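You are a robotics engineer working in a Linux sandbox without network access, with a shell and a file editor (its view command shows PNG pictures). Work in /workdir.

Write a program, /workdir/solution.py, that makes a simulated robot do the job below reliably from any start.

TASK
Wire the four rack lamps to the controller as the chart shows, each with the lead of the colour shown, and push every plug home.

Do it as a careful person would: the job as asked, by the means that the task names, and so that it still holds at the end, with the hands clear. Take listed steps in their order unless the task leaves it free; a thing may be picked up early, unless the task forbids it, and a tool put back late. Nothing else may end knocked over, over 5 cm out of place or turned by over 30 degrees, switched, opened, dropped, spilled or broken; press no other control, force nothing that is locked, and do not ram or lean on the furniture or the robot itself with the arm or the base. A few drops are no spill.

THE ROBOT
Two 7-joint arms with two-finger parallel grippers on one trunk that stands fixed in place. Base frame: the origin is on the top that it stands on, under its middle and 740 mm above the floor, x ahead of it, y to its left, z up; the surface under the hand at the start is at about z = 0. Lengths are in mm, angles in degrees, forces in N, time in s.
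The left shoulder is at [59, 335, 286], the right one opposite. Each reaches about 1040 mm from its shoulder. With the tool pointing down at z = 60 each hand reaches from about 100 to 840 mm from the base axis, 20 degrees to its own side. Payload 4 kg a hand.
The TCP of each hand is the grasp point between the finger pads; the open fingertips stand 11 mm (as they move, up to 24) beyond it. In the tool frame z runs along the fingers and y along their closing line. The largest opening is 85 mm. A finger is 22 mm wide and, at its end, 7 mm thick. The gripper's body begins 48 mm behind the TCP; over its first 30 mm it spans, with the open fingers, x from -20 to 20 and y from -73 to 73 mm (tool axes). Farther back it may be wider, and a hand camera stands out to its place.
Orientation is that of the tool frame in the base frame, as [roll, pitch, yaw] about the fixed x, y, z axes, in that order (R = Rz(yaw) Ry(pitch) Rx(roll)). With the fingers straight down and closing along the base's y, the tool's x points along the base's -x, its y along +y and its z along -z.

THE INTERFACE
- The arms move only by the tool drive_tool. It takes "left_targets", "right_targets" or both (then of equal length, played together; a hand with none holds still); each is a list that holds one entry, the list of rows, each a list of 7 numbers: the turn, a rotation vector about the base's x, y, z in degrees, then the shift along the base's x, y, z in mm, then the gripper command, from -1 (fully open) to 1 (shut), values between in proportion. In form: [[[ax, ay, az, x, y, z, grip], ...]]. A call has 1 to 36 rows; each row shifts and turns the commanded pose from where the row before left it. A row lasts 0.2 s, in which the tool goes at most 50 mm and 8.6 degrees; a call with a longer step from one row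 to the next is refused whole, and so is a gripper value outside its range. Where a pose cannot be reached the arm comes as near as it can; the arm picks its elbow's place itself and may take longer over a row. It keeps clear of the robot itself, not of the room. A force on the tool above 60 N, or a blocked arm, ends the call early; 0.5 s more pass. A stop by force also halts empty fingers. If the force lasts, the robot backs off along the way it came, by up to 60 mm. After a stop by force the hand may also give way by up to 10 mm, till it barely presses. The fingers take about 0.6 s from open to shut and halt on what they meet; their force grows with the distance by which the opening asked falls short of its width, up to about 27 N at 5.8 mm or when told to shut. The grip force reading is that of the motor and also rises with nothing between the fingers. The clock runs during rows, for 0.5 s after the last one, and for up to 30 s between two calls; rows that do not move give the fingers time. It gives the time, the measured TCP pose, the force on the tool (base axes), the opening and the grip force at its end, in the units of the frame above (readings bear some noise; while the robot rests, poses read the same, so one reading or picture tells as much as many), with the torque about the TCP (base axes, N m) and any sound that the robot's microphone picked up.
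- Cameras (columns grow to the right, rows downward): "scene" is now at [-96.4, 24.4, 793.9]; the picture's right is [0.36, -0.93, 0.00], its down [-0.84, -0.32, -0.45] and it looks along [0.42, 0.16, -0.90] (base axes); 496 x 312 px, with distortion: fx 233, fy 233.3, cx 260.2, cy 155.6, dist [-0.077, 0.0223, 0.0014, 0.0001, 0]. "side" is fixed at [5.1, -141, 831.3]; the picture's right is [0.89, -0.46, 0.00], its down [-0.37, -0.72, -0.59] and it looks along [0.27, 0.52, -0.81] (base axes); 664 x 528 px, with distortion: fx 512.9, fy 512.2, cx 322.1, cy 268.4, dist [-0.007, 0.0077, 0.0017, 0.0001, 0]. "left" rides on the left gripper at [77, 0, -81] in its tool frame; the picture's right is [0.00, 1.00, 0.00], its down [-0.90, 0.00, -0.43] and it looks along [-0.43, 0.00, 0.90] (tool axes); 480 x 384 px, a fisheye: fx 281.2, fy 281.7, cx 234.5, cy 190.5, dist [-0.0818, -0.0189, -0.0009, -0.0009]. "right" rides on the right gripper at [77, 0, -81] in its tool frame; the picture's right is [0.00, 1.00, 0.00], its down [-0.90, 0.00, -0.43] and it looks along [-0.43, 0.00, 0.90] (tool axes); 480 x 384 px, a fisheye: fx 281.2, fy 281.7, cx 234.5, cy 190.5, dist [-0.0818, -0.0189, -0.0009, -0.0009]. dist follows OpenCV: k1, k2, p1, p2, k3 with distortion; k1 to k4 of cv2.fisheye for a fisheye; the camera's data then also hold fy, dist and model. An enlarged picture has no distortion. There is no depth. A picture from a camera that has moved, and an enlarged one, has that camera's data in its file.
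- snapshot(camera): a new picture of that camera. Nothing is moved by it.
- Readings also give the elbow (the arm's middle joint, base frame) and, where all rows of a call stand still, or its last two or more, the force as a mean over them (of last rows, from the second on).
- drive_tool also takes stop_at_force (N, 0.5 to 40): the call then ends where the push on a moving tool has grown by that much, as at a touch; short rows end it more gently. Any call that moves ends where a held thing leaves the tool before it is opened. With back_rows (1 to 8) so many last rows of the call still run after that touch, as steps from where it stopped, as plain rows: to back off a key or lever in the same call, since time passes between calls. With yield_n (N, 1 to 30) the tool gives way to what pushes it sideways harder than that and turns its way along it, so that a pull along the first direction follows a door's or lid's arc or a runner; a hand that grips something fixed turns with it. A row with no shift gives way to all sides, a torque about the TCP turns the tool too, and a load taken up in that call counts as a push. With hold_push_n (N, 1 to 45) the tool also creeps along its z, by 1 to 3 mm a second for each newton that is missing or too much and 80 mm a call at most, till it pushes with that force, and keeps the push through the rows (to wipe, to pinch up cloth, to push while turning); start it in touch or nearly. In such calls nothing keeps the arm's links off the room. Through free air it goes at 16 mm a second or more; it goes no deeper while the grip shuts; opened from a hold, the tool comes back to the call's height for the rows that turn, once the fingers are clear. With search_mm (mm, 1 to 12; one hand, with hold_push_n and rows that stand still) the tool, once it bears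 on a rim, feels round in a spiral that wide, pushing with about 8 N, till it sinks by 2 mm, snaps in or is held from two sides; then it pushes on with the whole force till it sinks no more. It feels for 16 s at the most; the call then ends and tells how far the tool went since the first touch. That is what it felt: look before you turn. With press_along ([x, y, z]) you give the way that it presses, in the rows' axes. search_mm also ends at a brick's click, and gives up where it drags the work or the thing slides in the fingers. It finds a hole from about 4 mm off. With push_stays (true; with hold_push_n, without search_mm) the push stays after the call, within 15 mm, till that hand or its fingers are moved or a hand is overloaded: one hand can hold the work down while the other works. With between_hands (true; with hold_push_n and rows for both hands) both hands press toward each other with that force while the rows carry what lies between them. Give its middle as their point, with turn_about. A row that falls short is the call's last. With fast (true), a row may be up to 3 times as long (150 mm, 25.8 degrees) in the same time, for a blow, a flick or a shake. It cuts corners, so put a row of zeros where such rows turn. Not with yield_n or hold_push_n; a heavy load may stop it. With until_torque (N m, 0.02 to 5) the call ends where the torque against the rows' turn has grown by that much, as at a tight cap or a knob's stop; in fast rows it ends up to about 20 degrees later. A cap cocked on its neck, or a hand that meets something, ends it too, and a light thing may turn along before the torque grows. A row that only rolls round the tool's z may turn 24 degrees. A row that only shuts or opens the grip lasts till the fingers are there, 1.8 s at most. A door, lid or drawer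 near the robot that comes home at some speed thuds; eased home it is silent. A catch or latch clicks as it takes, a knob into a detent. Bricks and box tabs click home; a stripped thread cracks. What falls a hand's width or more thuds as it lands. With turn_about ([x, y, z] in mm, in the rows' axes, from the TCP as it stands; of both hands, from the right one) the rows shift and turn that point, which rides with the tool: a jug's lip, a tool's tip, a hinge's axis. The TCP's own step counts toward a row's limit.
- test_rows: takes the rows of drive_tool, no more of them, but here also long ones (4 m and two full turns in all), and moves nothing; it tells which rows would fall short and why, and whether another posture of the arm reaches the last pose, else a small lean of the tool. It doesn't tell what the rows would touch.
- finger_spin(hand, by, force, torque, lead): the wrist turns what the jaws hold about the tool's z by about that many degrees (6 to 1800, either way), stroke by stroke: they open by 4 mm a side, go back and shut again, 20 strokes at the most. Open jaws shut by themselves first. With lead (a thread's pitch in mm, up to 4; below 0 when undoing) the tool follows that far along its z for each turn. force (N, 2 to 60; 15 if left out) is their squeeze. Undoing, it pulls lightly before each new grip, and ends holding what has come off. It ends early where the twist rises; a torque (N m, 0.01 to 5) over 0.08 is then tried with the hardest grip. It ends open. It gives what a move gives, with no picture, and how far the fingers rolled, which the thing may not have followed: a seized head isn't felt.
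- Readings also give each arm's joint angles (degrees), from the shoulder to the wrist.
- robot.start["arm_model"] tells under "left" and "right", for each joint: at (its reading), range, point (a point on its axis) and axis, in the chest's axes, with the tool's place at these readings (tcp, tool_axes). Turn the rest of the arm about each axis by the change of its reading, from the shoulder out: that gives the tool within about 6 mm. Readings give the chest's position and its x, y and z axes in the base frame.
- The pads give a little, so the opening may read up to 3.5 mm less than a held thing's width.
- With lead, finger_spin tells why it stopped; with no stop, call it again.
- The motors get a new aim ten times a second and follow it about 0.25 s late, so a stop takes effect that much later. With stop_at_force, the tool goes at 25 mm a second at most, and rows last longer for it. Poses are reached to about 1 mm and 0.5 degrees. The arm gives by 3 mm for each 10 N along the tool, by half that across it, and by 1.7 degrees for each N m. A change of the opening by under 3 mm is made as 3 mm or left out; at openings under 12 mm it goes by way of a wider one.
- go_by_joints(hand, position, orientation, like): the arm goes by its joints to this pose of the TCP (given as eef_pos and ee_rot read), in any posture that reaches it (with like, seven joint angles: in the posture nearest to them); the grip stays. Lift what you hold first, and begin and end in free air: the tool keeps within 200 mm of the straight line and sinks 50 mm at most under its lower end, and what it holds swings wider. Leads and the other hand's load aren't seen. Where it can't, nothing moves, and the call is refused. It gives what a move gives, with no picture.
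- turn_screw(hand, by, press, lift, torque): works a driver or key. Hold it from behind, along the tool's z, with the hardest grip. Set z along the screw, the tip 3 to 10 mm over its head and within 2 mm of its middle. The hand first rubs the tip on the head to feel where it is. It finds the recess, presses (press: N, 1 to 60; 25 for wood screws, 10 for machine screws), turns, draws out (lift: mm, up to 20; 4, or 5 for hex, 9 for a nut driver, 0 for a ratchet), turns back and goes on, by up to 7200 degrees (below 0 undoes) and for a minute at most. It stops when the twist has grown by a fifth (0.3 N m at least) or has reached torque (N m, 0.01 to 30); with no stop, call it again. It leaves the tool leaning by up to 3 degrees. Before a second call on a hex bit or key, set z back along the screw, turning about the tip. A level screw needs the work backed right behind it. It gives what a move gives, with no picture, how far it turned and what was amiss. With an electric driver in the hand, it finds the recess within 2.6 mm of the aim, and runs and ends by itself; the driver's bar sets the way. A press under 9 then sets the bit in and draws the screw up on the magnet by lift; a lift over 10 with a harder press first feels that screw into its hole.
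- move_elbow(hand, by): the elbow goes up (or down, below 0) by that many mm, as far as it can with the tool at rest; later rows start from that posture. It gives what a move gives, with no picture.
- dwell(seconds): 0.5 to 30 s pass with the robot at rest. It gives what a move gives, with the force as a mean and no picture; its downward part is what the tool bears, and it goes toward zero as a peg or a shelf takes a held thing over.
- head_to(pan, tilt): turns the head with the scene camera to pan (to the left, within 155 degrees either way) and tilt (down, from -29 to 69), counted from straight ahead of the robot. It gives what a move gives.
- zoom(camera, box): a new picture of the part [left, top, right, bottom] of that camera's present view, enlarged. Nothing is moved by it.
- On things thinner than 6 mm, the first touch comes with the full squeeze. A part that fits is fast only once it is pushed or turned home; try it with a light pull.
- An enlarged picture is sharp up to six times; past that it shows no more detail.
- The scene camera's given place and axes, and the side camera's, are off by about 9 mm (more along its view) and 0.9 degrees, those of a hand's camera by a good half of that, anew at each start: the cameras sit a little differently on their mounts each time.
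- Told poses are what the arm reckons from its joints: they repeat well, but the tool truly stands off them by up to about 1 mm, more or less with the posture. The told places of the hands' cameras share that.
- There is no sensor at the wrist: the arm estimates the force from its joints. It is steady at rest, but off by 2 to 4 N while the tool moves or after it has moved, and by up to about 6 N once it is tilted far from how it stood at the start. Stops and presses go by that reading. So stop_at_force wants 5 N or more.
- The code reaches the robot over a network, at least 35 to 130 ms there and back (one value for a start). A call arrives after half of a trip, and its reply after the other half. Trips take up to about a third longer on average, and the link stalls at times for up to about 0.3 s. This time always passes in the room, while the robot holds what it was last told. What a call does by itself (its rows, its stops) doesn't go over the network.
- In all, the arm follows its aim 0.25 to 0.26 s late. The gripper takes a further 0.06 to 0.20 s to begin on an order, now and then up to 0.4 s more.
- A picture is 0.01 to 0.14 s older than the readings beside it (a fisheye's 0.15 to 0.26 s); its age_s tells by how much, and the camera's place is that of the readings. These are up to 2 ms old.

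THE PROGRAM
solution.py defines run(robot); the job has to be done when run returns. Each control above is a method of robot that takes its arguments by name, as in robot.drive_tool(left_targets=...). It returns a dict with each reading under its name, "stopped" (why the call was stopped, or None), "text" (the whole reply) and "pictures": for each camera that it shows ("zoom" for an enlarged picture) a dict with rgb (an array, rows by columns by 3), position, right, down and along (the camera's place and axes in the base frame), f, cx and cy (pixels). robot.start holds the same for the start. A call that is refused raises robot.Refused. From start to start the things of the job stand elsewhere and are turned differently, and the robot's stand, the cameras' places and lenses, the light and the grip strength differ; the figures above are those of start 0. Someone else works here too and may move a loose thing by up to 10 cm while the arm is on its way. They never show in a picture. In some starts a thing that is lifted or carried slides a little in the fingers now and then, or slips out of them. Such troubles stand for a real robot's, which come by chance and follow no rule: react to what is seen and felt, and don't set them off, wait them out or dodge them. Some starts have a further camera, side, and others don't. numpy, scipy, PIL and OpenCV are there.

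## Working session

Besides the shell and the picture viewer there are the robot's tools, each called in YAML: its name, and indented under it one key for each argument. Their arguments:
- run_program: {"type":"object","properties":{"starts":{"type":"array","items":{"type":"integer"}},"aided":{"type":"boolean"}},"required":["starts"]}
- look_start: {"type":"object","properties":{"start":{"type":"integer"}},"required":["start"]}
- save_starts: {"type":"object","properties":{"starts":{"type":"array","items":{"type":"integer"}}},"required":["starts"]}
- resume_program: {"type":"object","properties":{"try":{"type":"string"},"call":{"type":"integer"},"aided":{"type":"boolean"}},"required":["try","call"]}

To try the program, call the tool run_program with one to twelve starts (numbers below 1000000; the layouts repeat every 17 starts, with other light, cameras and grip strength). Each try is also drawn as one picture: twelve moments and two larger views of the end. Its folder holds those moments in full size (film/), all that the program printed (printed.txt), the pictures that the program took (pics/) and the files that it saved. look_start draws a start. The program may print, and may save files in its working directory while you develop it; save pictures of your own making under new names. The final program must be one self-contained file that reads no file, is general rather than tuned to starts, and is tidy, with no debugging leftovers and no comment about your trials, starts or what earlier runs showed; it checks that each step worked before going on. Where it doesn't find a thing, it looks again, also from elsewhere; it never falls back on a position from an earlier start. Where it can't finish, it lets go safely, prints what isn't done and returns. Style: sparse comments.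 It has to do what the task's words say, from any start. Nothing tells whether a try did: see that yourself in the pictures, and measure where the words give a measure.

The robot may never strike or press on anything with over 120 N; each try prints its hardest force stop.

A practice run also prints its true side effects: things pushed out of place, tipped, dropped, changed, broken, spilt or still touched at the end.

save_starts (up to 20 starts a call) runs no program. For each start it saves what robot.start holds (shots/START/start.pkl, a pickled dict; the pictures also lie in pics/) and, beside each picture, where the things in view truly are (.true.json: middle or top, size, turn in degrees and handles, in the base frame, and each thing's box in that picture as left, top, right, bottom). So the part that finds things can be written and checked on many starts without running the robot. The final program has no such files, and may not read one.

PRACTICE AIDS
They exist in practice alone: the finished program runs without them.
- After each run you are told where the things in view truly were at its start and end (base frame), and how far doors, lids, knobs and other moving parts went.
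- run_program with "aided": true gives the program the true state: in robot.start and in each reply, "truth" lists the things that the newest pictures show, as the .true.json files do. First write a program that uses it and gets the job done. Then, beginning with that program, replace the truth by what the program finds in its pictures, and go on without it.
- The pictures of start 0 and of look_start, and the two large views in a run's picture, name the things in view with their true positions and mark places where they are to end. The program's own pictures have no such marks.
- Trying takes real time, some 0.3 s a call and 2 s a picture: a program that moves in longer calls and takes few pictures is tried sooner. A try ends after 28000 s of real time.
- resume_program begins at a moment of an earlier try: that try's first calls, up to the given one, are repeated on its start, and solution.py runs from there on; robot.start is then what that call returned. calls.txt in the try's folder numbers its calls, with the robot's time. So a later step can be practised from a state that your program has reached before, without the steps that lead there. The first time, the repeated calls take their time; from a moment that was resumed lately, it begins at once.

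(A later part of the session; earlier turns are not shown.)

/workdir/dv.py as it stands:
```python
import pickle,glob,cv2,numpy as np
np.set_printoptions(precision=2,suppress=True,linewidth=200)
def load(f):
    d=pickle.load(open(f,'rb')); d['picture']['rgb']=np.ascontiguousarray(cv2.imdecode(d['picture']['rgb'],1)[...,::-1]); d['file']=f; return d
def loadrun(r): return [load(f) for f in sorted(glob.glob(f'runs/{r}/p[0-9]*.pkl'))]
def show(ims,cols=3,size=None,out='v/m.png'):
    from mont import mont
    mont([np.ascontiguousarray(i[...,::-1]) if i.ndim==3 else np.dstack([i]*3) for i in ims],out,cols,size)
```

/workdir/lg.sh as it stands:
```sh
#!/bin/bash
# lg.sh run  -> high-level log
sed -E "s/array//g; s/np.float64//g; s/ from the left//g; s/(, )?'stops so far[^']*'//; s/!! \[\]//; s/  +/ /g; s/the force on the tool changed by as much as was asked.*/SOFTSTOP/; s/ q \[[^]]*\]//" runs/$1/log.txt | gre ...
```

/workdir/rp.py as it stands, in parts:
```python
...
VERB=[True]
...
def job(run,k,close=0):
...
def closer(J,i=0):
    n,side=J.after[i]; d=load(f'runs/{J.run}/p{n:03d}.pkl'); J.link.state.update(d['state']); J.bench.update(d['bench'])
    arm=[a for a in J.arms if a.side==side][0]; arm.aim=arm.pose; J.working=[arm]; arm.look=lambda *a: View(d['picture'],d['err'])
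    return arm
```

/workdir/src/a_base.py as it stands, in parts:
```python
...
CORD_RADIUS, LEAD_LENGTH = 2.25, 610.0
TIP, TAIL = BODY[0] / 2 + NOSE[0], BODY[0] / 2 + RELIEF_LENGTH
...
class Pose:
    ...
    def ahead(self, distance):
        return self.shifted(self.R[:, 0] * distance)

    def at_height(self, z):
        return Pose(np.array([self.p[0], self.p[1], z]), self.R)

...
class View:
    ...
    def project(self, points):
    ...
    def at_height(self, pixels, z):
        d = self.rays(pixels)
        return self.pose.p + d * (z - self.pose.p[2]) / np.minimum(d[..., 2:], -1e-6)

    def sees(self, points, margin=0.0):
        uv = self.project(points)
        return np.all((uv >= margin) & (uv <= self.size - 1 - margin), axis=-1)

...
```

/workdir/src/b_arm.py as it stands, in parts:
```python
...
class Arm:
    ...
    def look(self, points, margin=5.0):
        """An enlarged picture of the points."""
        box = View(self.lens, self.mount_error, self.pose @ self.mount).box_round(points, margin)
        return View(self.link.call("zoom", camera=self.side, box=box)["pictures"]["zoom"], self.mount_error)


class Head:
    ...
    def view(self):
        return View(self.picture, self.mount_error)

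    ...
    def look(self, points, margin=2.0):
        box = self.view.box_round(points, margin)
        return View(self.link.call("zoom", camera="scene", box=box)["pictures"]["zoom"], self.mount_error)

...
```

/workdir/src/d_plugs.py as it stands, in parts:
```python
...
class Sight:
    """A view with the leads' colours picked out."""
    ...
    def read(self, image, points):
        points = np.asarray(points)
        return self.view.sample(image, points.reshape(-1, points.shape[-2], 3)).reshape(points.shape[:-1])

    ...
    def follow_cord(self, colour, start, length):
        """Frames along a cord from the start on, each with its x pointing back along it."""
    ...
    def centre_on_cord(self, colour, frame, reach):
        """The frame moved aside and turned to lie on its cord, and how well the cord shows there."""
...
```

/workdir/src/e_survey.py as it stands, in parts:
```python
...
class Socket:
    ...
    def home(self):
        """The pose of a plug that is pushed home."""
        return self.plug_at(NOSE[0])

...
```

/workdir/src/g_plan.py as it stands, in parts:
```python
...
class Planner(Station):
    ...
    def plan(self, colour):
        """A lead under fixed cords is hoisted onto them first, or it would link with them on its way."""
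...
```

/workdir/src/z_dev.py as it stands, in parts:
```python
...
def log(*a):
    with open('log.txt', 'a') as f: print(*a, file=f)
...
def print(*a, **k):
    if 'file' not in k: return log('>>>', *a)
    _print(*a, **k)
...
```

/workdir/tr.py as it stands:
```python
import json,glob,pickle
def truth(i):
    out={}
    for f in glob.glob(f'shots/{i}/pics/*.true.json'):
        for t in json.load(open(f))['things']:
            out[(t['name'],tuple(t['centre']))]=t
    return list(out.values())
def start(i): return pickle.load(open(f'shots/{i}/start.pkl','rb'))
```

View /workdir/v/m1.png

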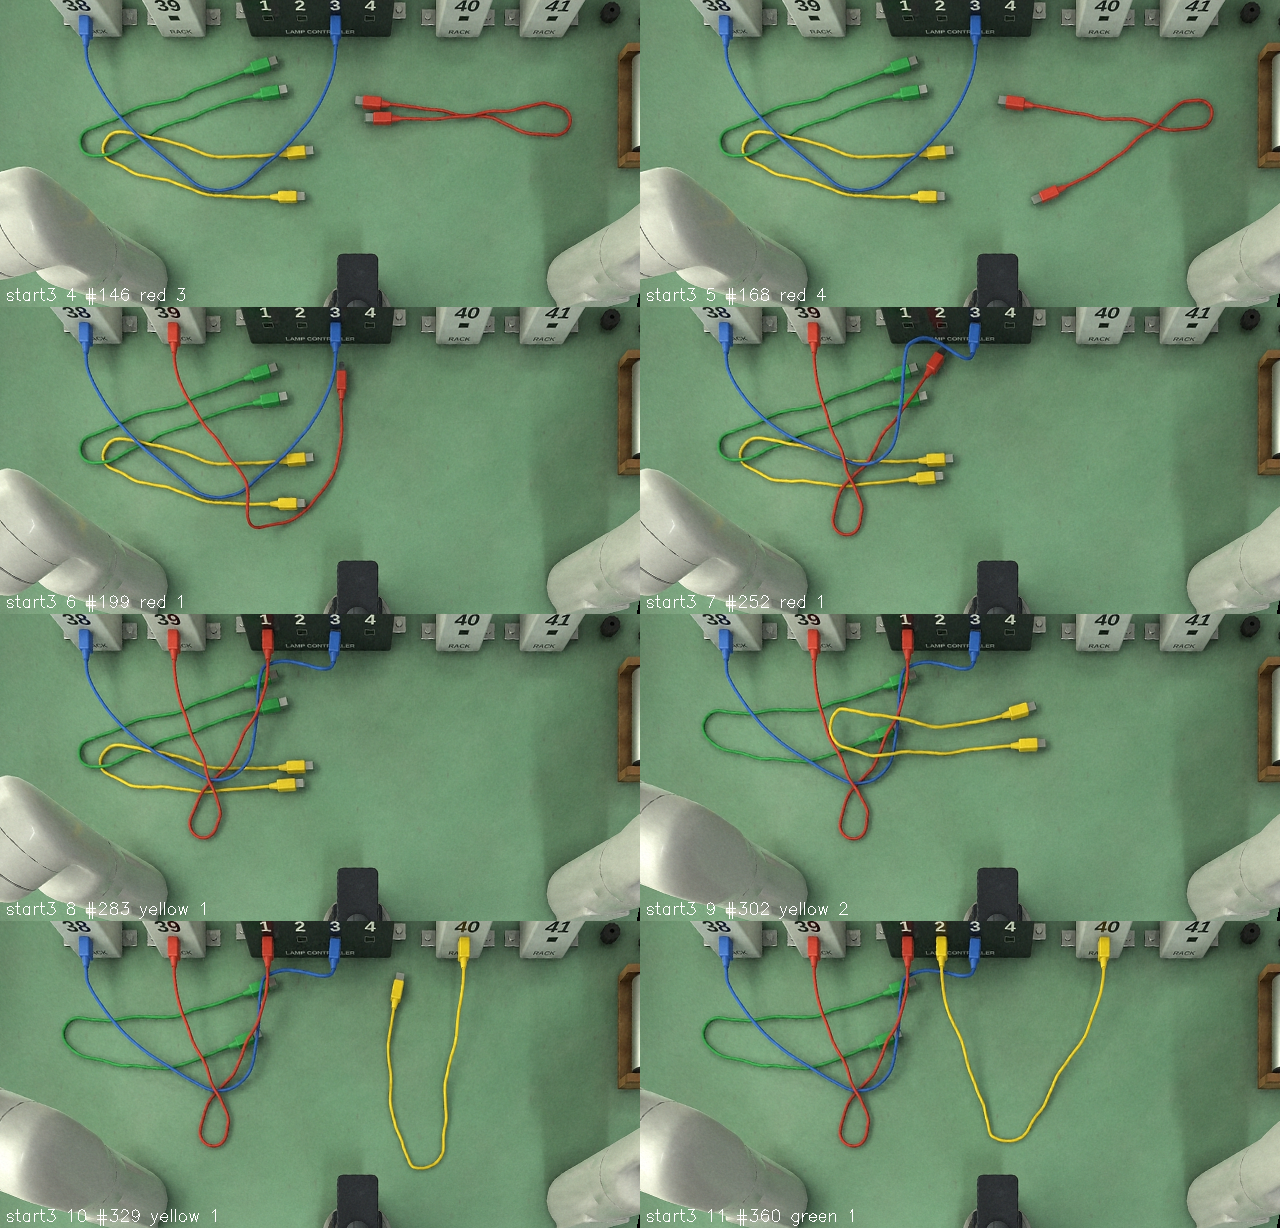

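View /workdir/v/m2.png

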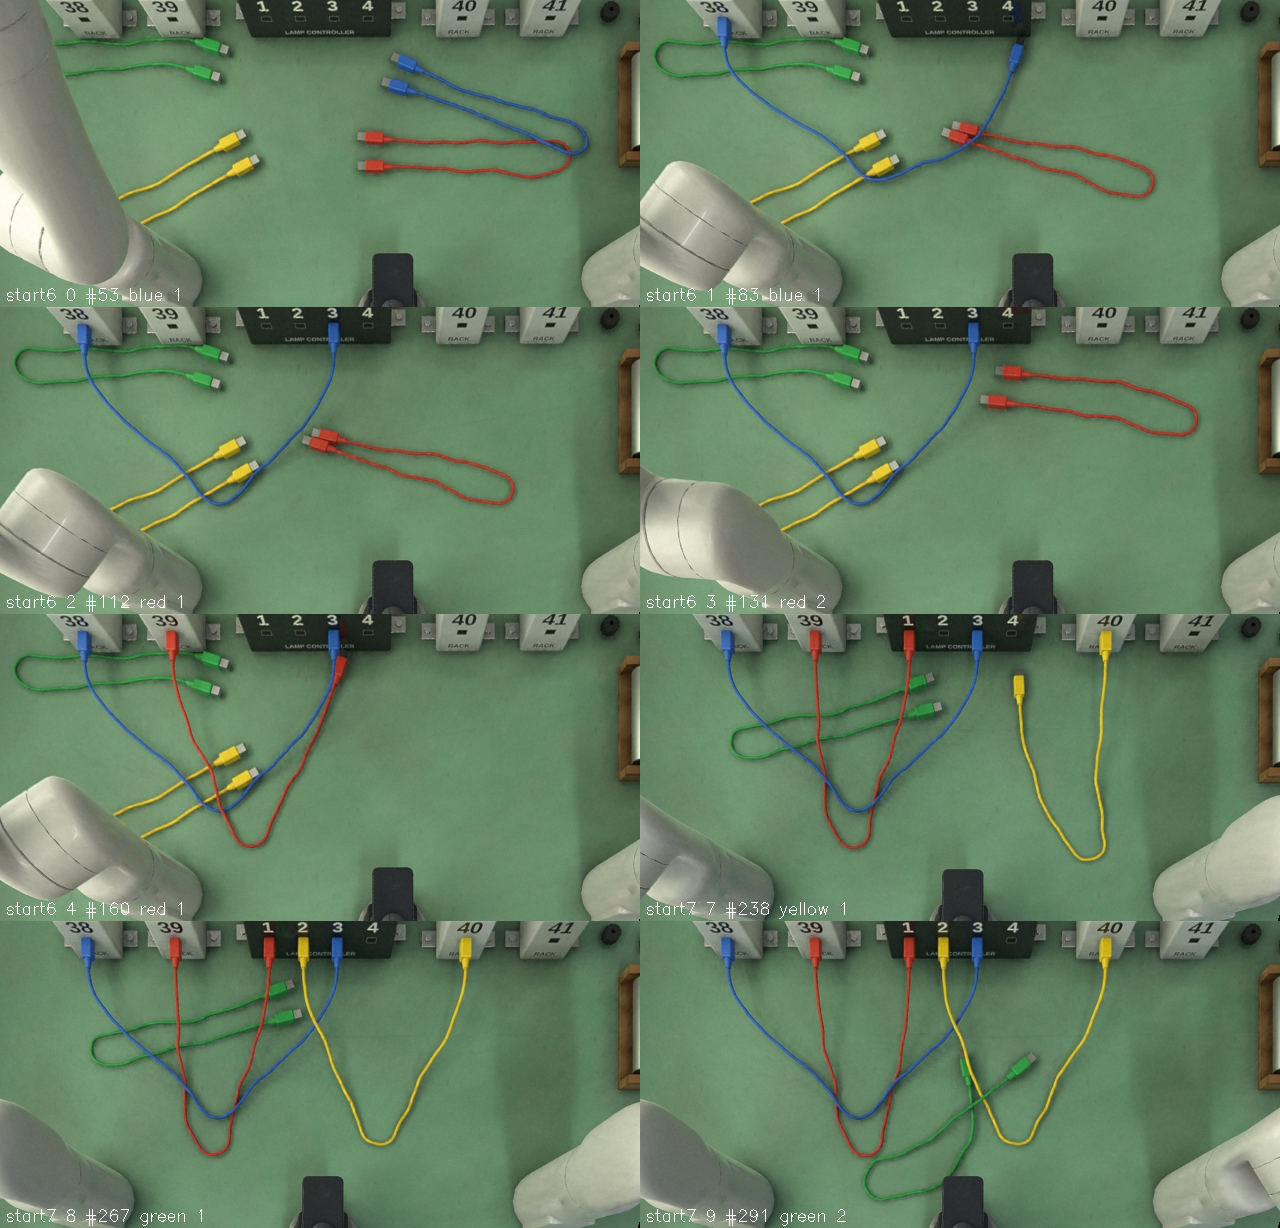

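```bash
cd /workdir; ls runs/015_start2 | grep -v '^p[0-9]' ; ls runs/015_start2/film | head -30; ls runs/015_start2/pics | tail -8; cat t13.py | head -40; cat lib.py
```

```text
calls.txt
film
film.png
log.txt
pics
printed.txt
solution.py
00_0s.png
01_30s.png
02_53s.png
03_78s.png
04_116s.png
05_146s.png
06_203s.png
07_259s.png
08_332s.png
09_427s.png
10_538s.png
11_661s.png
383_zoom.json
383_zoom.png
387_zoom.json
387_zoom.png
390_zoom.json
390_zoom.png
395_zoom.json
395_zoom.png
from lib import *
import re
def tops(run):
    out=[]; z=[]; lines=open(f'runs/{run}/log.txt').read().split('\n')
    for i,l in enumerate(lines):
        m=re.match(r'\s+#(\d+) zoom scene',l)
        if m: z.append(int(m[1]))
        if l.startswith('PLUGS') and lines[i+1].startswith('LEAD'): out.append((z[-4:],lines[i+1][5:17],l))
    sv=[l for l in lines if l.startswith('SURVEY')][0]
    ys=[float(m) for m in re.findall(r"\('\w', [\d.]+, (-?[\d.]+)",sv)]
    return out,np.mean(ys[2:6])
def ortho(run,ns,yc,res=1.5):
    ds=[load(f'runs/{run}/p{n:03d}.pkl') for n in ns]; vs=[View(d['picture'],d['err']) for d in ds]
    x,y=np.meshgrid(np.arange(480,20,-res),np.arange(yc+480,yc-480,-res),indexing='ij')
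    P=np.dstack([x,y,np.full(x.shape,4.)]); im=np.zeros(x.shape+(3,),np.uint8)
    for v in vs:
        m=v.sees(P,1); im[m]=v.sample(v.rgb,P)[m]
    return im
if __name__=='__main__':
    run=sys.argv[1]; T,yc=tops(run); ks=eval('list(%s)'%sys.argv[2]) if len(sys.argv)>2 else range(min(len(T),15))
    ims=[]; res=1.5 if len(ks)>3 else 1.0
    for k in ks:
        if k>=len(T): continue
        im=ortho(run,T[k][0],yc,res); cv2.putText(im,f'{k} #{T[k][0][0]} {T[k][1]}',(5,15),0,.55,(255,255,255),1); ims.append(im)
    print(len(T)); show(ims,1 if len(ims)<=3 else 2 if len(ims)<=8 else 3)
import glob,sys
exec(''.join(open(f).read() for f in sorted(glob.glob('/workdir/src/[a-w]_*.py'))))
from dv import *
def draw(view,pose,col=(255,0,255),img=None,k=2):
    im=cv2.resize(view.rgb,None,fx=k,fy=k,interpolation=cv2.INTER_CUBIC) if img is None else img
    pts,_,_=outline(view,pose)
    for u in (view.project(pose.to_world(pts))+.5)*k-.5: cv2.circle(im,tuple(np.round(u*16).astype(int)),16,col,-1,cv2.LINE_AA,4)
    N=plug_parts()['nose']
    for u in (view.project(pose.to_world(N))+.5)*k-.5: cv2.circle(im,tuple(np.round(u*16).astype(int)),32,(0,255,255),-1,cv2.LINE_AA,4)
    return im
def desc(p): return np.r_[p.p,Rotation.from_matrix(p.R).as_euler('ZYX',degrees=True)].round(2)
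```

```bash
cd /workdir; cat > t30.py <<'E'
from rp import *
VERB[0]=False
for run,k in [('015_start6',4),('015_start3',6),('015_start9',5),('015_start9',6),('015_start7',9),('015_start10',7),('014_start4',10)]:
    J=job(run,k); top=J.sights[0]
    for i in range(min(3,len(J.after))):
        arm=closer(J,i); S=Sight(arm.look(),J.bench[arm.side])
        for so in J.sockets:
            if not so.plugged: continue
            st=Pose(top.view.at_height(top.view.project(so.home.ahead(-TAIL).p),CORD_RADIUS),np.eye(3))
            fr=top.follow_cord(so.colour,st,240); out=[]
            for n,f in enumerate(fr):
                f,_=top.centre_on_cord(so.colour,f,2.)
                zs=np.arange(0,56,1.); P=np.array([top.view.at_height(top.view.project(f.p),z) for z in zs])
                ok=S.view.sees(P); v=S.read(S.shares[so.colour],P[None])[0]*ok
                m=v>.6
                if m.any() and ok[np.clip(np.flatnonzero(m)[[0,-1]]+[-1,1],0,55)].all() and np.ptp(zs[m])<26: out.append((n*6,round(zs[m].mean())))
            if len(out)>3: print(run,k,i,so,out[::2])
E
python3 t30.py
```

```text
015_start6 4 0 port 3 from the left [(0, 44), (12, 47), (24, 46), (36, 44), (48, 41), (60, 38)]
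015_start6 4 1 port 3 from the left [(0, 46), (12, 48), (24, 48), (36, 45)]
015_start6 4 2 port 3 from the left [(36, 41), (48, 40), (60, 35), (72, 32), (84, 32), (96, 29), (108, 26), (120, 24), (132, 20), (144, 16)]
015_start3 6 0 port 3 from the left [(54, 43), (66, 44), (78, 44), (90, 44)]
015_start9 5 0 port 3 from the left [(120, 50), (132, 51), (144, 51), (156, 48), (168, 44), (180, 43)]
015_start9 5 2 port 3 from the left [(120, 50), (132, 50), (144, 50), (156, 48), (168, 44), (180, 43)]
015_start9 6 0 port 3 from the left [(120, 50), (132, 51), (144, 52), (156, 49), (168, 45), (180, 44)]
015_start9 6 1 port 3 from the left [(120, 50), (132, 51), (144, 51), (156, 48), (168, 44), (180, 43)]
015_start9 6 2 port 3 from the left [(6, 30), (18, 26), (30, 22), (42, 22), (54, 22), (66, 23), (78, 25), (90, 26), (102, 28), (114, 32), (126, 38), (138, 40)]
015_start7 9 0 port 3 from the left [(84, 16), (102, 12), (114, 9), (144, 6), (156, 5), (168, 4)]
015_start7 9 1 lamp 3 from the left [(168, 14), (180, 10), (192, 9), (204, 7)]
015_start10 7 1 port 3 from the left [(72, 34), (84, 31), (96, 28), (108, 24), (120, 23), (132, 20), (150, 15), (162, 14), (174, 14)]
```

```bash
cd /workdir; python3 - <<'E'
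import re,glob,numpy as np
for r in sorted(glob.glob('runs/01[45]_*')):
    L=open(r+'/log.txt').read().split('\n'); held=False; prev=None; out=[]
    for l in L:
        if l.startswith('PLAN'): plan=l.split(' cost')[0][5:]
        if 'grip gap' in l: held=True; out=[]
        m=re.match(r'\s+#(\d+) dr (\w) t=\d+ (\[[^]]*\]) (\[[^]]*\]) F (\[[^]]*\]) g ([\d.]+)',l)
        if m and held:
            if 'changed by as much' in l or 'pop' in l: out.append('#%s %s F%s %s'%(m[1],np.round(eval(m[3])).astype(int).tolist(),np.round(eval(m[5])).astype(int).tolist(),'POP' if 'pop' in l else ''))
            if float(m[6])>19:
                held=False
                if len(out)>1: print(r[5:],plan[:22],*out,sep='\n    ')
E
```

```text
015_start3
    red port 1 from the le
    #210 [352, 28, 67] F[-1, -2, -2] 
    #211 [353, 27, 68] F[0, -2, -3] 
    #212 [353, 27, 70] F[-2, -4, -1] 
015_start6
    red move right
    #179 [283, 78, 51] F[2, 0, 1] 
    #180 [280, 77, 50] F[1, -1, 1] 
    #181 [278, 75, 51] F[2, -1, 0] 
    #182 [276, 74, 50] F[4, -1, 0] 
    #183 [273, 74, 50] F[1, 0, 1] POP
015_start7
    green lamp 4 from the 
    #339 [350, -63, 86] F[-1, 1, -5] 
    #344 [376, -325, 70] F[0, 1, -1] POP
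015_start9
    red move right
    #208 [234, 59, 54] F[3, -2, 0] 
    #209 [234, 63, 54] F[3, -1, -2] 
    #210 [235, 66, 55] F[2, -2, -1] 
    #211 [235, 66, 55] F[3, -2, 0] 
    #212 [235, 70, 55] F[3, -2, 0] 
    #213 [235, 68, 55] F[3, -2, 0] 
    #214 [234, 69, 55] F[4, -2, 0] 
    #215 [234, 70, 55] F[3, -3, -1] 
015_start9
    red move left
    #237 [290, 7, 49] F[0, 2, 2] 
    #238 [278, 2, 49] F[1, 0, 2] POP
```

```bash
cd /workdir; python3 - <<'E'
import re,glob,numpy as np
n=0
for r in sorted(glob.glob('runs/01[345]_*')):
    L=open(r+'/log.txt').read().split('\n'); held=False; prev=None; out=[]
    for l in L:
        if l.startswith('PLAN'): plan=l.split(' cost')[0][5:]
        if 'grip gap' in l: held=True; out=[]; n+=1
        m=re.match(r'\s+#(\d+) dr (\w) t=\d+ (\[[^]]*\]) (\[[^]]*\]) F (\[[^]]*\]) g ([\d.]+)',l)
        if m and held:
            if 'changed by as much' in l or 'pop' in l: out.append('#%s %s F%s %s'%(m[1],np.round(eval(m[3])).astype(int).tolist(),np.round(eval(m[5])).astype(int).tolist(),'POP' if 'pop' in l else ''))
            if float(m[6])>19:
                held=False
                if len(out)==1: print(r[5:],plan[:22],*out)
print(n)
E
./lg.sh 015_start7 200 | sed -n '/LEAD green 1/,$p' | head -70
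```

```text
014_start8 yellow port 2 from the #307 [285, -37, 36] F[1, 0, 1] 
015_start3 green port 4 from the  #422 [354, -26, 99] F[0, -4, -2] 
015_start7 green move right #491 [362, -325, 64] F[-1, 1, -2] POP
015_start9 blue move left #92 [253, 18, 28] F[-2, 0, 4] 
164
LEAD green 1
PLAN green hoist right cost 21.2 5.6 behind 271 held [ 0. 0. 27.] open 20 [312. 322. 27. -74. 25. 180.] [ 315. -104. 369. 106. 25. -0.]
PLAN green hoist right cost 20.8 5.2 behind 275 held [ 0. 0. 27.] open 20 [265. 314. 27. -94. 25. 180.] [ 324. -100. 365. 106. 25. 0.]
PLAN green hoist right cost 16.7 5.2 behind 275 held [ 0. 0. 27.] open 20 [ 260. 314. 27. -98. 25. -180.] [ 325. -100. 365. 102. 25. 0.]
 grip gap 3.2 26.9 [ 0.1 -0.5 -0.2]
PLUGS [('g', 259, -84, -48, 0.94), ('g', 256, -1, 16, 0.66)]
LEAD green 2
PLAN green lamp 4 right cost 9.4 3.6 behind 0 held [-5. 0. 24.] open 31 [ 249. -3. 30. -164. 6. -180.] 
PLAN green port 4 right cost 11.2 0.8 behind 0 held [-5. 0. 20.] open 31 [255. -79. 27. 132. 6. 180.] 
PLAN green port 4 right cost 7.8 0.8 behind 0 held [-5. 0. 20.] open 31 [ 252. -79. 27. 130. 6. -180.] 
 grip gap 14.8 26.2 [ 0.7 -0.9 -0.2]
 held [ 0.6 0.9 -0. 0. -0.1 -0. ] 1.0 gap 14.8
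 #315 dr r t=676 [399.9, -67.0, 64.8] [-180, 5, -180] F [-8.7, -1.0, 0.5] g 14.8 !! ['heard: snap']
 check port 4 [ 1.8 -0. 0.1 0.3 -0.3 -0.3] 0.95 1.0
PLUGS [('g', 366, -54, 16, 0.87)]
LEAD green 1
PLAN green lamp 4 right cost 22.7 7.2 behind 0 held [-9. 0. 29.] open 31 [ 353. -61. 33. -166. 12. 173.] 
PLAN green lamp 4 right cost 22.1 8.4 behind 0 held [-13. 0. 30.] open 31 [ 345. -62. 33. -163. 12. 173.] 
PLAN green lamp 4 right cost 21.7 18.2 behind 0 held [-9. 0. 25.] open 31 [ 353. -62. 30. -163. 6. 166.] 
 grip gap 16.4 27.0 [-0.2 0.4 -0.3]
 #339 dr r t=712 [349.7, -62.6, 86.0] [177, 1, -162] F [-1.4, 1.1, -5.1] g 16.0 !! ["stopped in row 7 (right hand): SOFTSTOP
 held [ 0.5 0.5 -0.6 0.1 1. -0. ] 0.6 gap 15.7
 #344 dr r t=728 [376.5, -325.2, 69.8] [-179, 7, 180] F [-0.2, 0.6, -1.3] g 15.7 !! ['heard: pop']
 #352 dr r t=744 [395.7, -324.9, 68.9] [-180, 6, 180] F [-11.2, -1.4, -1.0] g 14.8 !! ['heard: snap']
 check lamp 4 [ 0.1 0.2 -0.1 -0.2 -0.2 0.1] 0.84 1.0
 check lamp 4 [ 0.4 -0.1 -0. -0.2 -0.6 0.1] 0.85 1.0
 check lamp 3 [ 0.4 0.1 0. -0.1 -0.7 0.1] 1.0 1.0
 check port 4 [-0.8 -0. -0. 0.1 0. -0. ] 0.01 0.0
 check port 3 [ 0.6 0.5 0.1 -0.8 0. 0.2] 0.89 1.0
 check port 2 [ 1. -0.1 0.1 0.5 0.1 -0. ] 0.89 1.0
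 check port 1 [ 1.3 0.2 0.1 -0.9 0.1 0. ] 0.91 1.0
 check lamp 2 [ 0.4 0.2 -0.1 0.1 0.2 0. ] 1.0 1.0
 check lamp 1 [ 0.6 -0.1 -0. 0.8 -0.2 -0.2] 1.0 1.0
PLUGS [('g', 258, -206, 144, 0.91)]
LEAD green 1
PLAN green port 4 left cost 10.6 3.6 behind 0 held [-5. 0. 24.] open 31 [ 264. -210. 30. -36. 6. 180.] 
PLAN green port 4 left cost 6.0 3.6 behind 0 held [-5. 0. 24.] open 31 [ 260. -207. 30. -37. 6. 180.] 
 grip gap 14.0 26.9 [-0. 0.5 0.2]
>>> Trying again: the green plug lies on its side.
PLUGS [('g', 258, -206, 144, 0.92)]
LEAD green 2
PLAN green move right cost 17.3 2.9 behind 0 held [ 8. 0. 21.] open 24 [ 257. -201. 29. -38. 12. 173.] [ 294. -148. 9. 144. 0. 0.]
PLAN green move right cost 14.0 2.7 behind 0 held [ 8. 0. 20.] open 24 [ 254. -200. 29. -40. 9. 173.] [ 294. -148. 9. 142. 0. 0.]
 grip gap 14.4 27.6 [-0.1 -0.1 0.7]
PLUGS [('g', 285, -162, 128, 0.9)]
LEAD green 3
PLAN green port 4 left cost 9.6 3.6 behind 0 held [-5. 0. 24.] open 31 [ 290. -168. 30. -52. 6. 180.] 
PLAN green move left cost 29.8 21.9 behind 50 held [ 0. 0. 20.] open 20 [ 322. -192. 24. -16. 0. 180.] [ 278. -100. 7. 164. 0. 0.]
PLAN green move left cost 21.8 7.1 behind 74 held [ 0. 0. 27.] open 11 [ 331. -201. 27. 136. 25. 180.] [ 198. -148. 4. -9. 0. 0.]
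PLAN green move left cost 30.6 21.0 behind 50 held [ 0. 0. 20.] open 20 [ 320. -195. 24. -12. 0. 180.] [ 278. -100. 7. 168. 0. 0.]
PLAN green move left cost 22.9 16.9 behind 38 held [ 0. 0. 18.] open 20 [ 312. -186. 24. -24. 0. 180.] [ 278. -100. 8. 156. 0. 0.]
 grip gap 8.5 13.8 [-1.2 -1.2 4. ]
>>> Trying again: the fingers did not close on what they should.
PLUGS [('g', 287, -159, 120, 0.9)]
LEAD green 4
PLAN green port 4 left cost 9.6 3.6 behind 0 held [-5. 0. 24.] open 31 [ 291. -165. 30. -60. 6. 180.] 
PLAN green port 4 left cost 4.5 3.6 behind 0 held [-5. 0. 24.] open 31 [ 286. -162. 30. -64. 6. 180.] 
 grip gap 14.4 26.9 [-0.7 0.1 -0.5]
>>> Trying again: the green plug lies on its side.
PLUGS [('g', 287, -159, 120, 0.9)]
LEAD green 5
PLAN green move right cost 16.8 2.1 behind 0 held [ 8. 0. 19.] open 24 [ 285. -156. 28. -60. 12. 180.] [294. -84. 9. 120. 0. 0.]
>>> Trying again: the green lead is not where it was.
PLUGS [('g', 287, -159, 120, 0.9)]
LEAD green 6
PLAN green move right cost 16.8 2.1 behind 0 held [ 8. 0. 19.] open 24 [ 285. -156. 28. -60. 12. 180.] [294. -84. 9. 120. 0. 0.]
PLAN green move right cost 28.1 19.6 behind 50 held [ 0. 0. 20.] open 20 [ 320. -193. 24. 164. 0. 180.] [ 278. -4. 34. -176. 0. -62.]
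PLAN green move right cost 15.9 2.1 behind 0 held [ 8. 0. 19.] open 24 [ 283. -154. 28. -62. 12. 180.] [294. -84. 9. 118. 0. 0.]
PLAN green move right cost 13.5 1.5 behind 0 held [ 8. 0. 19.] open 31 [ 282. -155. 28. -63. 12. 180.] [278. -84. 9. 117. 0. 0.]
 grip gap 14.0 27.0 [-0.6 -0.6 0.4]
```

```bash
cd /workdir; grep -n "pop" runs/015_start3/log.txt | cut -c1-330; python3 - <<'E'
import glob,sys
from dv import *
last=None
for f in sorted(glob.glob('runs/015_start3/p[0-9]*.pkl')):
    d=load(f)
    for t in d['truth'] or []:
        if 'blue' in t['name'] and 'plug' in t['name']:
            m=t.get('middle') or t.get('top')
            if m[0]>400 and abs(m[1]-d['truth'][0].get('zz',0))<200:
                cur=(t['name'],m,t.get('turn'))
                if cur!=last: print(f[-8:],cur); last=cur
E
./lg.sh 015_start3 200 | sed -n '/LEAD red 1/,/LEAD yellow 1/p' | tail -32
```

```text
651:      #437 dr l t=950 [397.3, -16.3, 109.5] [180, 6, 180] F [0.5, -1.5, -1.9] g 30.8 q [54, 34, 9, 100, 0, 43, 133] !! ['heard: pop']
PLAN red move left cost 8.9 3.5 behind 38 held [ 0. 0. 18.] open 11 [ 297. -76. 24. -90. 0. -180.] [198. -83. 8. 90. 0. 0.]
 grip gap 3.2 31.4 [-0.2 0. 0.5]
PLUGS [('r', 324, -28, 80, 0.91), ('r', 188, -76, 112, 0.89), ('y', 184, 102, -88, 0.94), ('y', 250, 88, -80, 0.91), ('g', 379, 144, -72, 0.96), ('g', 339, 129, -80, 0.96)]
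LEAD red 4
PLAN red lamp 2 left cost 7.1 0.8 behind 0 held [-5. 0. 20.] open 31 [191. -83. 27. -68. 6. 180.] 
PLAN red lamp 2 left cost 5.0 0.8 behind 0 held [-5. 0. 20.] open 31 [187. -84. 27. -66. 6. 180.] 
 grip gap 14.8 31.2 [-0.2 0. -0.5]
 held [ 2.3 0.7 0.1 0.2 -0.1 -0. ] 0.94 gap 15.2
 #189 dr l t=393 [399.7, 258.6, 64.2] [180, 6, 179] F [-10.7, -3.9, 3.5] g 14.8 !! ['heard: snap']
 check lamp 2 [ 1.3 -0.2 -0. 0. -0.2 0. ] 1.0 1.0
PLUGS [('r', 367, 23, 0, 0.92), ('y', 184, 102, -88, 0.93), ('y', 250, 88, -80, 0.91), ('g', 379, 144, -72, 0.96), ('g', 339, 129, -80, 0.96)]
LEAD red 1
PLAN red port 1 right cost 11.3 6.1 behind 0 held [-5. 0. 26.] open 31 [ 359. 26. 32. -179. 6. -173.] 
PLAN red port 1 right cost 7.4 6.1 behind 0 held [-5. 0. 26.] open 31 [ 354. 26. 32. -180. 6. -173.] 
 grip gap 14.8 31.9 [-0.3 -0.1 -0.1]
 #210 dr r t=424 [352.2, 27.9, 67.3] [-176, 3, -180] F [-0.6, -1.9, -1.8] g 14.0 !! ["stopped in row 4 (right hand): SOFTSTOP
 #211 dr r t=425 [352.7, 27.2, 68.1] [-176, 3, -180] F [-0.5, -1.8, -2.6] g 14.0 !! ["stopped in row 3 (right hand): SOFTSTOP
 #212 dr r t=427 [352.9, 27.4, 69.7] [-176, 3, 180] F [-1.6, -3.7, -0.6] g 14.0 !! ["stopped in row 3 (right hand): SOFTSTOP
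 held [ 0.5 0.5 -1.1 0.1 0.4 -0. ] 0.68 gap 14.0
 held [ 0.4 0.4 -1.2 0.2 1. -0. ] 0.69 gap 14.0
 check port 1 [ 0.3 -0. -0. 0. 0. 0. ] 0.02 0.0
PLUGS [('r', 396, 92, -32, 0.93), ('y', 250, 89, -88, 0.95), ('y', 223, 104, -88, 0.92), ('g', 379, 142, -72, 0.75), ('g', 372, 157, 144, 0.63)]
LEAD red 1
PLAN red move right cost 11.0 4.0 behind 0 held [-5. 0. 25.] open 24 [384. 92. 30. 145. 12. 166.] [326. 77. 9. -32. 0. 0.]
PLAN red port 1 right cost 4.5 3.5 behind 0 held [-13. 0. 21.] open 20 [376. 97. 29. 147. 3. 173.] 
 #260 dr r t=534 [374.7, 97.2, 36.0] [173, 3, 147] F [0.2, -2.7, 4.0] g 21.2 !! ["stopped in row 8 (right hand): SOFTSTOP
 grip gap 15.2 32.4 [0.3 0.8 8. ]
 held [ 2.2 0. 0.8 -0.4 -3.8 0. ] 0.83 gap 15.2
 #274 dr r t=556 [390.4, 126.4, 72.5] [180, 7, -180] F [-9.6, 0.5, 1.2] g 14.8 !! ['heard: snap']
 check port 1 [1.4 0.1 0.1 0.1 0.2 0.1] 0.95 1.0
PLUGS [('y', 250, 89, -88, 0.94), ('y', 223, 103, -88, 0.92), ('g', 340, 128, -80, 0.81), ('g', 379, 152, -64, 0.54)]
LEAD yellow 1Traceback (most recent call last):
  File "<stdin>", line 9, in <module>
TypeError: 'NoneType' object is not subscriptable
```

```bash
cd /workdir; python3 - <<'E'
import glob,sys
from dv import *
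last={}
for f in sorted(glob.glob('runs/015_start3/p[0-9]*.pkl')):
    d=load(f)
    for t in d['truth'] or []:
        m=t.get('middle') or t.get('top')
        if 'blue' in t['name'] and m is not None and m[0]>398:
            cur=(m,t.get('turn'))
            if cur!=last.get(t['name']): print(f[-8:],t['name'],cur); last[t['name']]=cur
E
sed -n 625,655p runs/015_start3/log.txt | cut -c1-170
```

```text
  grip gap 15.2 32.4 [ 0.4  0.2 -0. ]
      #421 dr l t=921 [329.9, -150.5, 49.0] [-180, 6, 170] F [1.2, -2.0, 1.1] g 15.2 q [68, 46, 8, 88, -2, 42, 129] 
      #422 dr l t=929 [354.4, -25.6, 99.3] [-180, 0, 179] F [0.0, -4.2, -1.9] g 14.8 q [55, 34, 7, 101, -6, 44, 136] !! ["stopped in row 25 (left hand): the force on the 
      #423 dr l t=932 [372.1, -17.7, 68.2] [-180, 6, -180] F [-2.2, -5.3, 1.1] g 14.8 q [58, 37, 10, 106, -3, 34, 132] 
      #424 dr l t=933 [375.6, -17.4, 67.8] [-180, 6, -180] F [-1.0, -3.8, 0.6] g 14.8 q [57, 37, 10, 105, -2, 34, 132] 
      #425 zoom left (480, 480) 779
  held [ 0.5  0.7 -0.4  0.1 -0.1 -0. ] 0.64 gap 14.8
  mouth True [0.14 0.29 0.18]
      #426 dr l t=935 [382.7, -17.9, 68.7] [-180, 6, -180] F [-1.5, -3.9, -0.5] g 14.8 q [56, 37, 10, 104, -2, 35, 133] 
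      #427 dr l t=936 [383.2, -17.7, 68.9] [180, 6, 180] F [-3.2, -4.8, 0.1] g 14.8 q [56, 37, 10, 104, -2, 36, 133] 
      #428 dr l t=937 [389.1, -17.4, 68.7] [180, 6, 180] F [-1.8, -4.9, -0.3] g 14.8 q [55, 38, 9, 103, -2, 36, 134] 
    push 2.8 [ 1. -0. -0.] 0 False
      #429 dr l t=939 [390.9, -17.9, 68.7] [180, 6, 180] F [-5.4, -5.2, 1.5] g 14.8 q [55, 38, 9, 102, -2, 36, 134] 
    push 4.5 [-2. -0.  1.] 0 False
      #430 dr l t=940 [394.8, -17.8, 68.8] [180, 5, 180] F [-6.7, -4.8, 1.4] g 14.8 q [55, 38, 10, 102, -3, 37, 135] 
    push 8.3 [-3. -0.  1.] 0 False
      #431 dr l t=942 [396.0, -17.6, 69.1] [180, 5, 179] F [-10.3, -3.7, 1.7] g 14.8 q [54, 38, 9, 101, -3, 37, 136] 
    push 9.4 [-7.  1.  2.] 0 False
      #432 dr l t=944 [400.1, -17.8, 68.9] [180, 5, 180] F [-8.4, -5.0, 1.1] g 14.8 q [54, 39, 9, 100, -2, 38, 135] !! ['heard: snap']
    push 13.5 [-5. -0.  1.] 0 True
      #433 dr l t=945 [400.6, -17.7, 69.0] [180, 5, 180] F [-13.9, -5.6, 1.5] g 14.8 q [53, 39, 8, 100, -2, 39, 135] 
    push 13.8 [-11.  -1.   1.] 0 True
      #434 dr l t=946 [400.8, -17.9, 69.3] [179, 4, 180] F [-19.7, -2.5, 3.4] g 14.8 q [53, 39, 8, 100, -2, 39, 136] 
    push 13.9 [-17.   2.   3.] 1 True
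      #435 dr l t=947 [400.3, -17.7, 68.8] [180, 5, 180] F [-4.1, -4.9, -2.5] g 14.8 q [54, 38, 8, 101, -2, 37, 135] 
      #436 dr l t=949 [400.2, -17.7, 68.6] [180, 5, 180] F [-2.4, -2.3, -1.0] g 30.8 q [54, 38, 8, 101, -2, 37, 135] 
      #437 dr l t=950 [397.3, -16.3, 109.5] [180, 6, 180] F [0.5, -1.5, -1.9] g 30.8 q [54, 34, 9, 100, 0, 43, 133] !! ['heard: pop']
      #438 zoom left (480, 480) 939
  check port 4 from the left [ 1.5  0.5  0.1  0.3 -0.1 -0.5] 0.89 1.0
      #439 dr l t=952 [397.8, -16.2, 190.0] [180, 6, 180] F [-1.7, -3.2, -0.7] g 30.8 q [55, 27, 10, 94, 0, 55, 134] 
      #440 dr l t=955 [393.0, -273.4, 103.5] [180, 8, 180] F [-1.0, -2.7, 0.4] g 30.8 q [67, 61, 10, 44, -2, 72, 118] 
```

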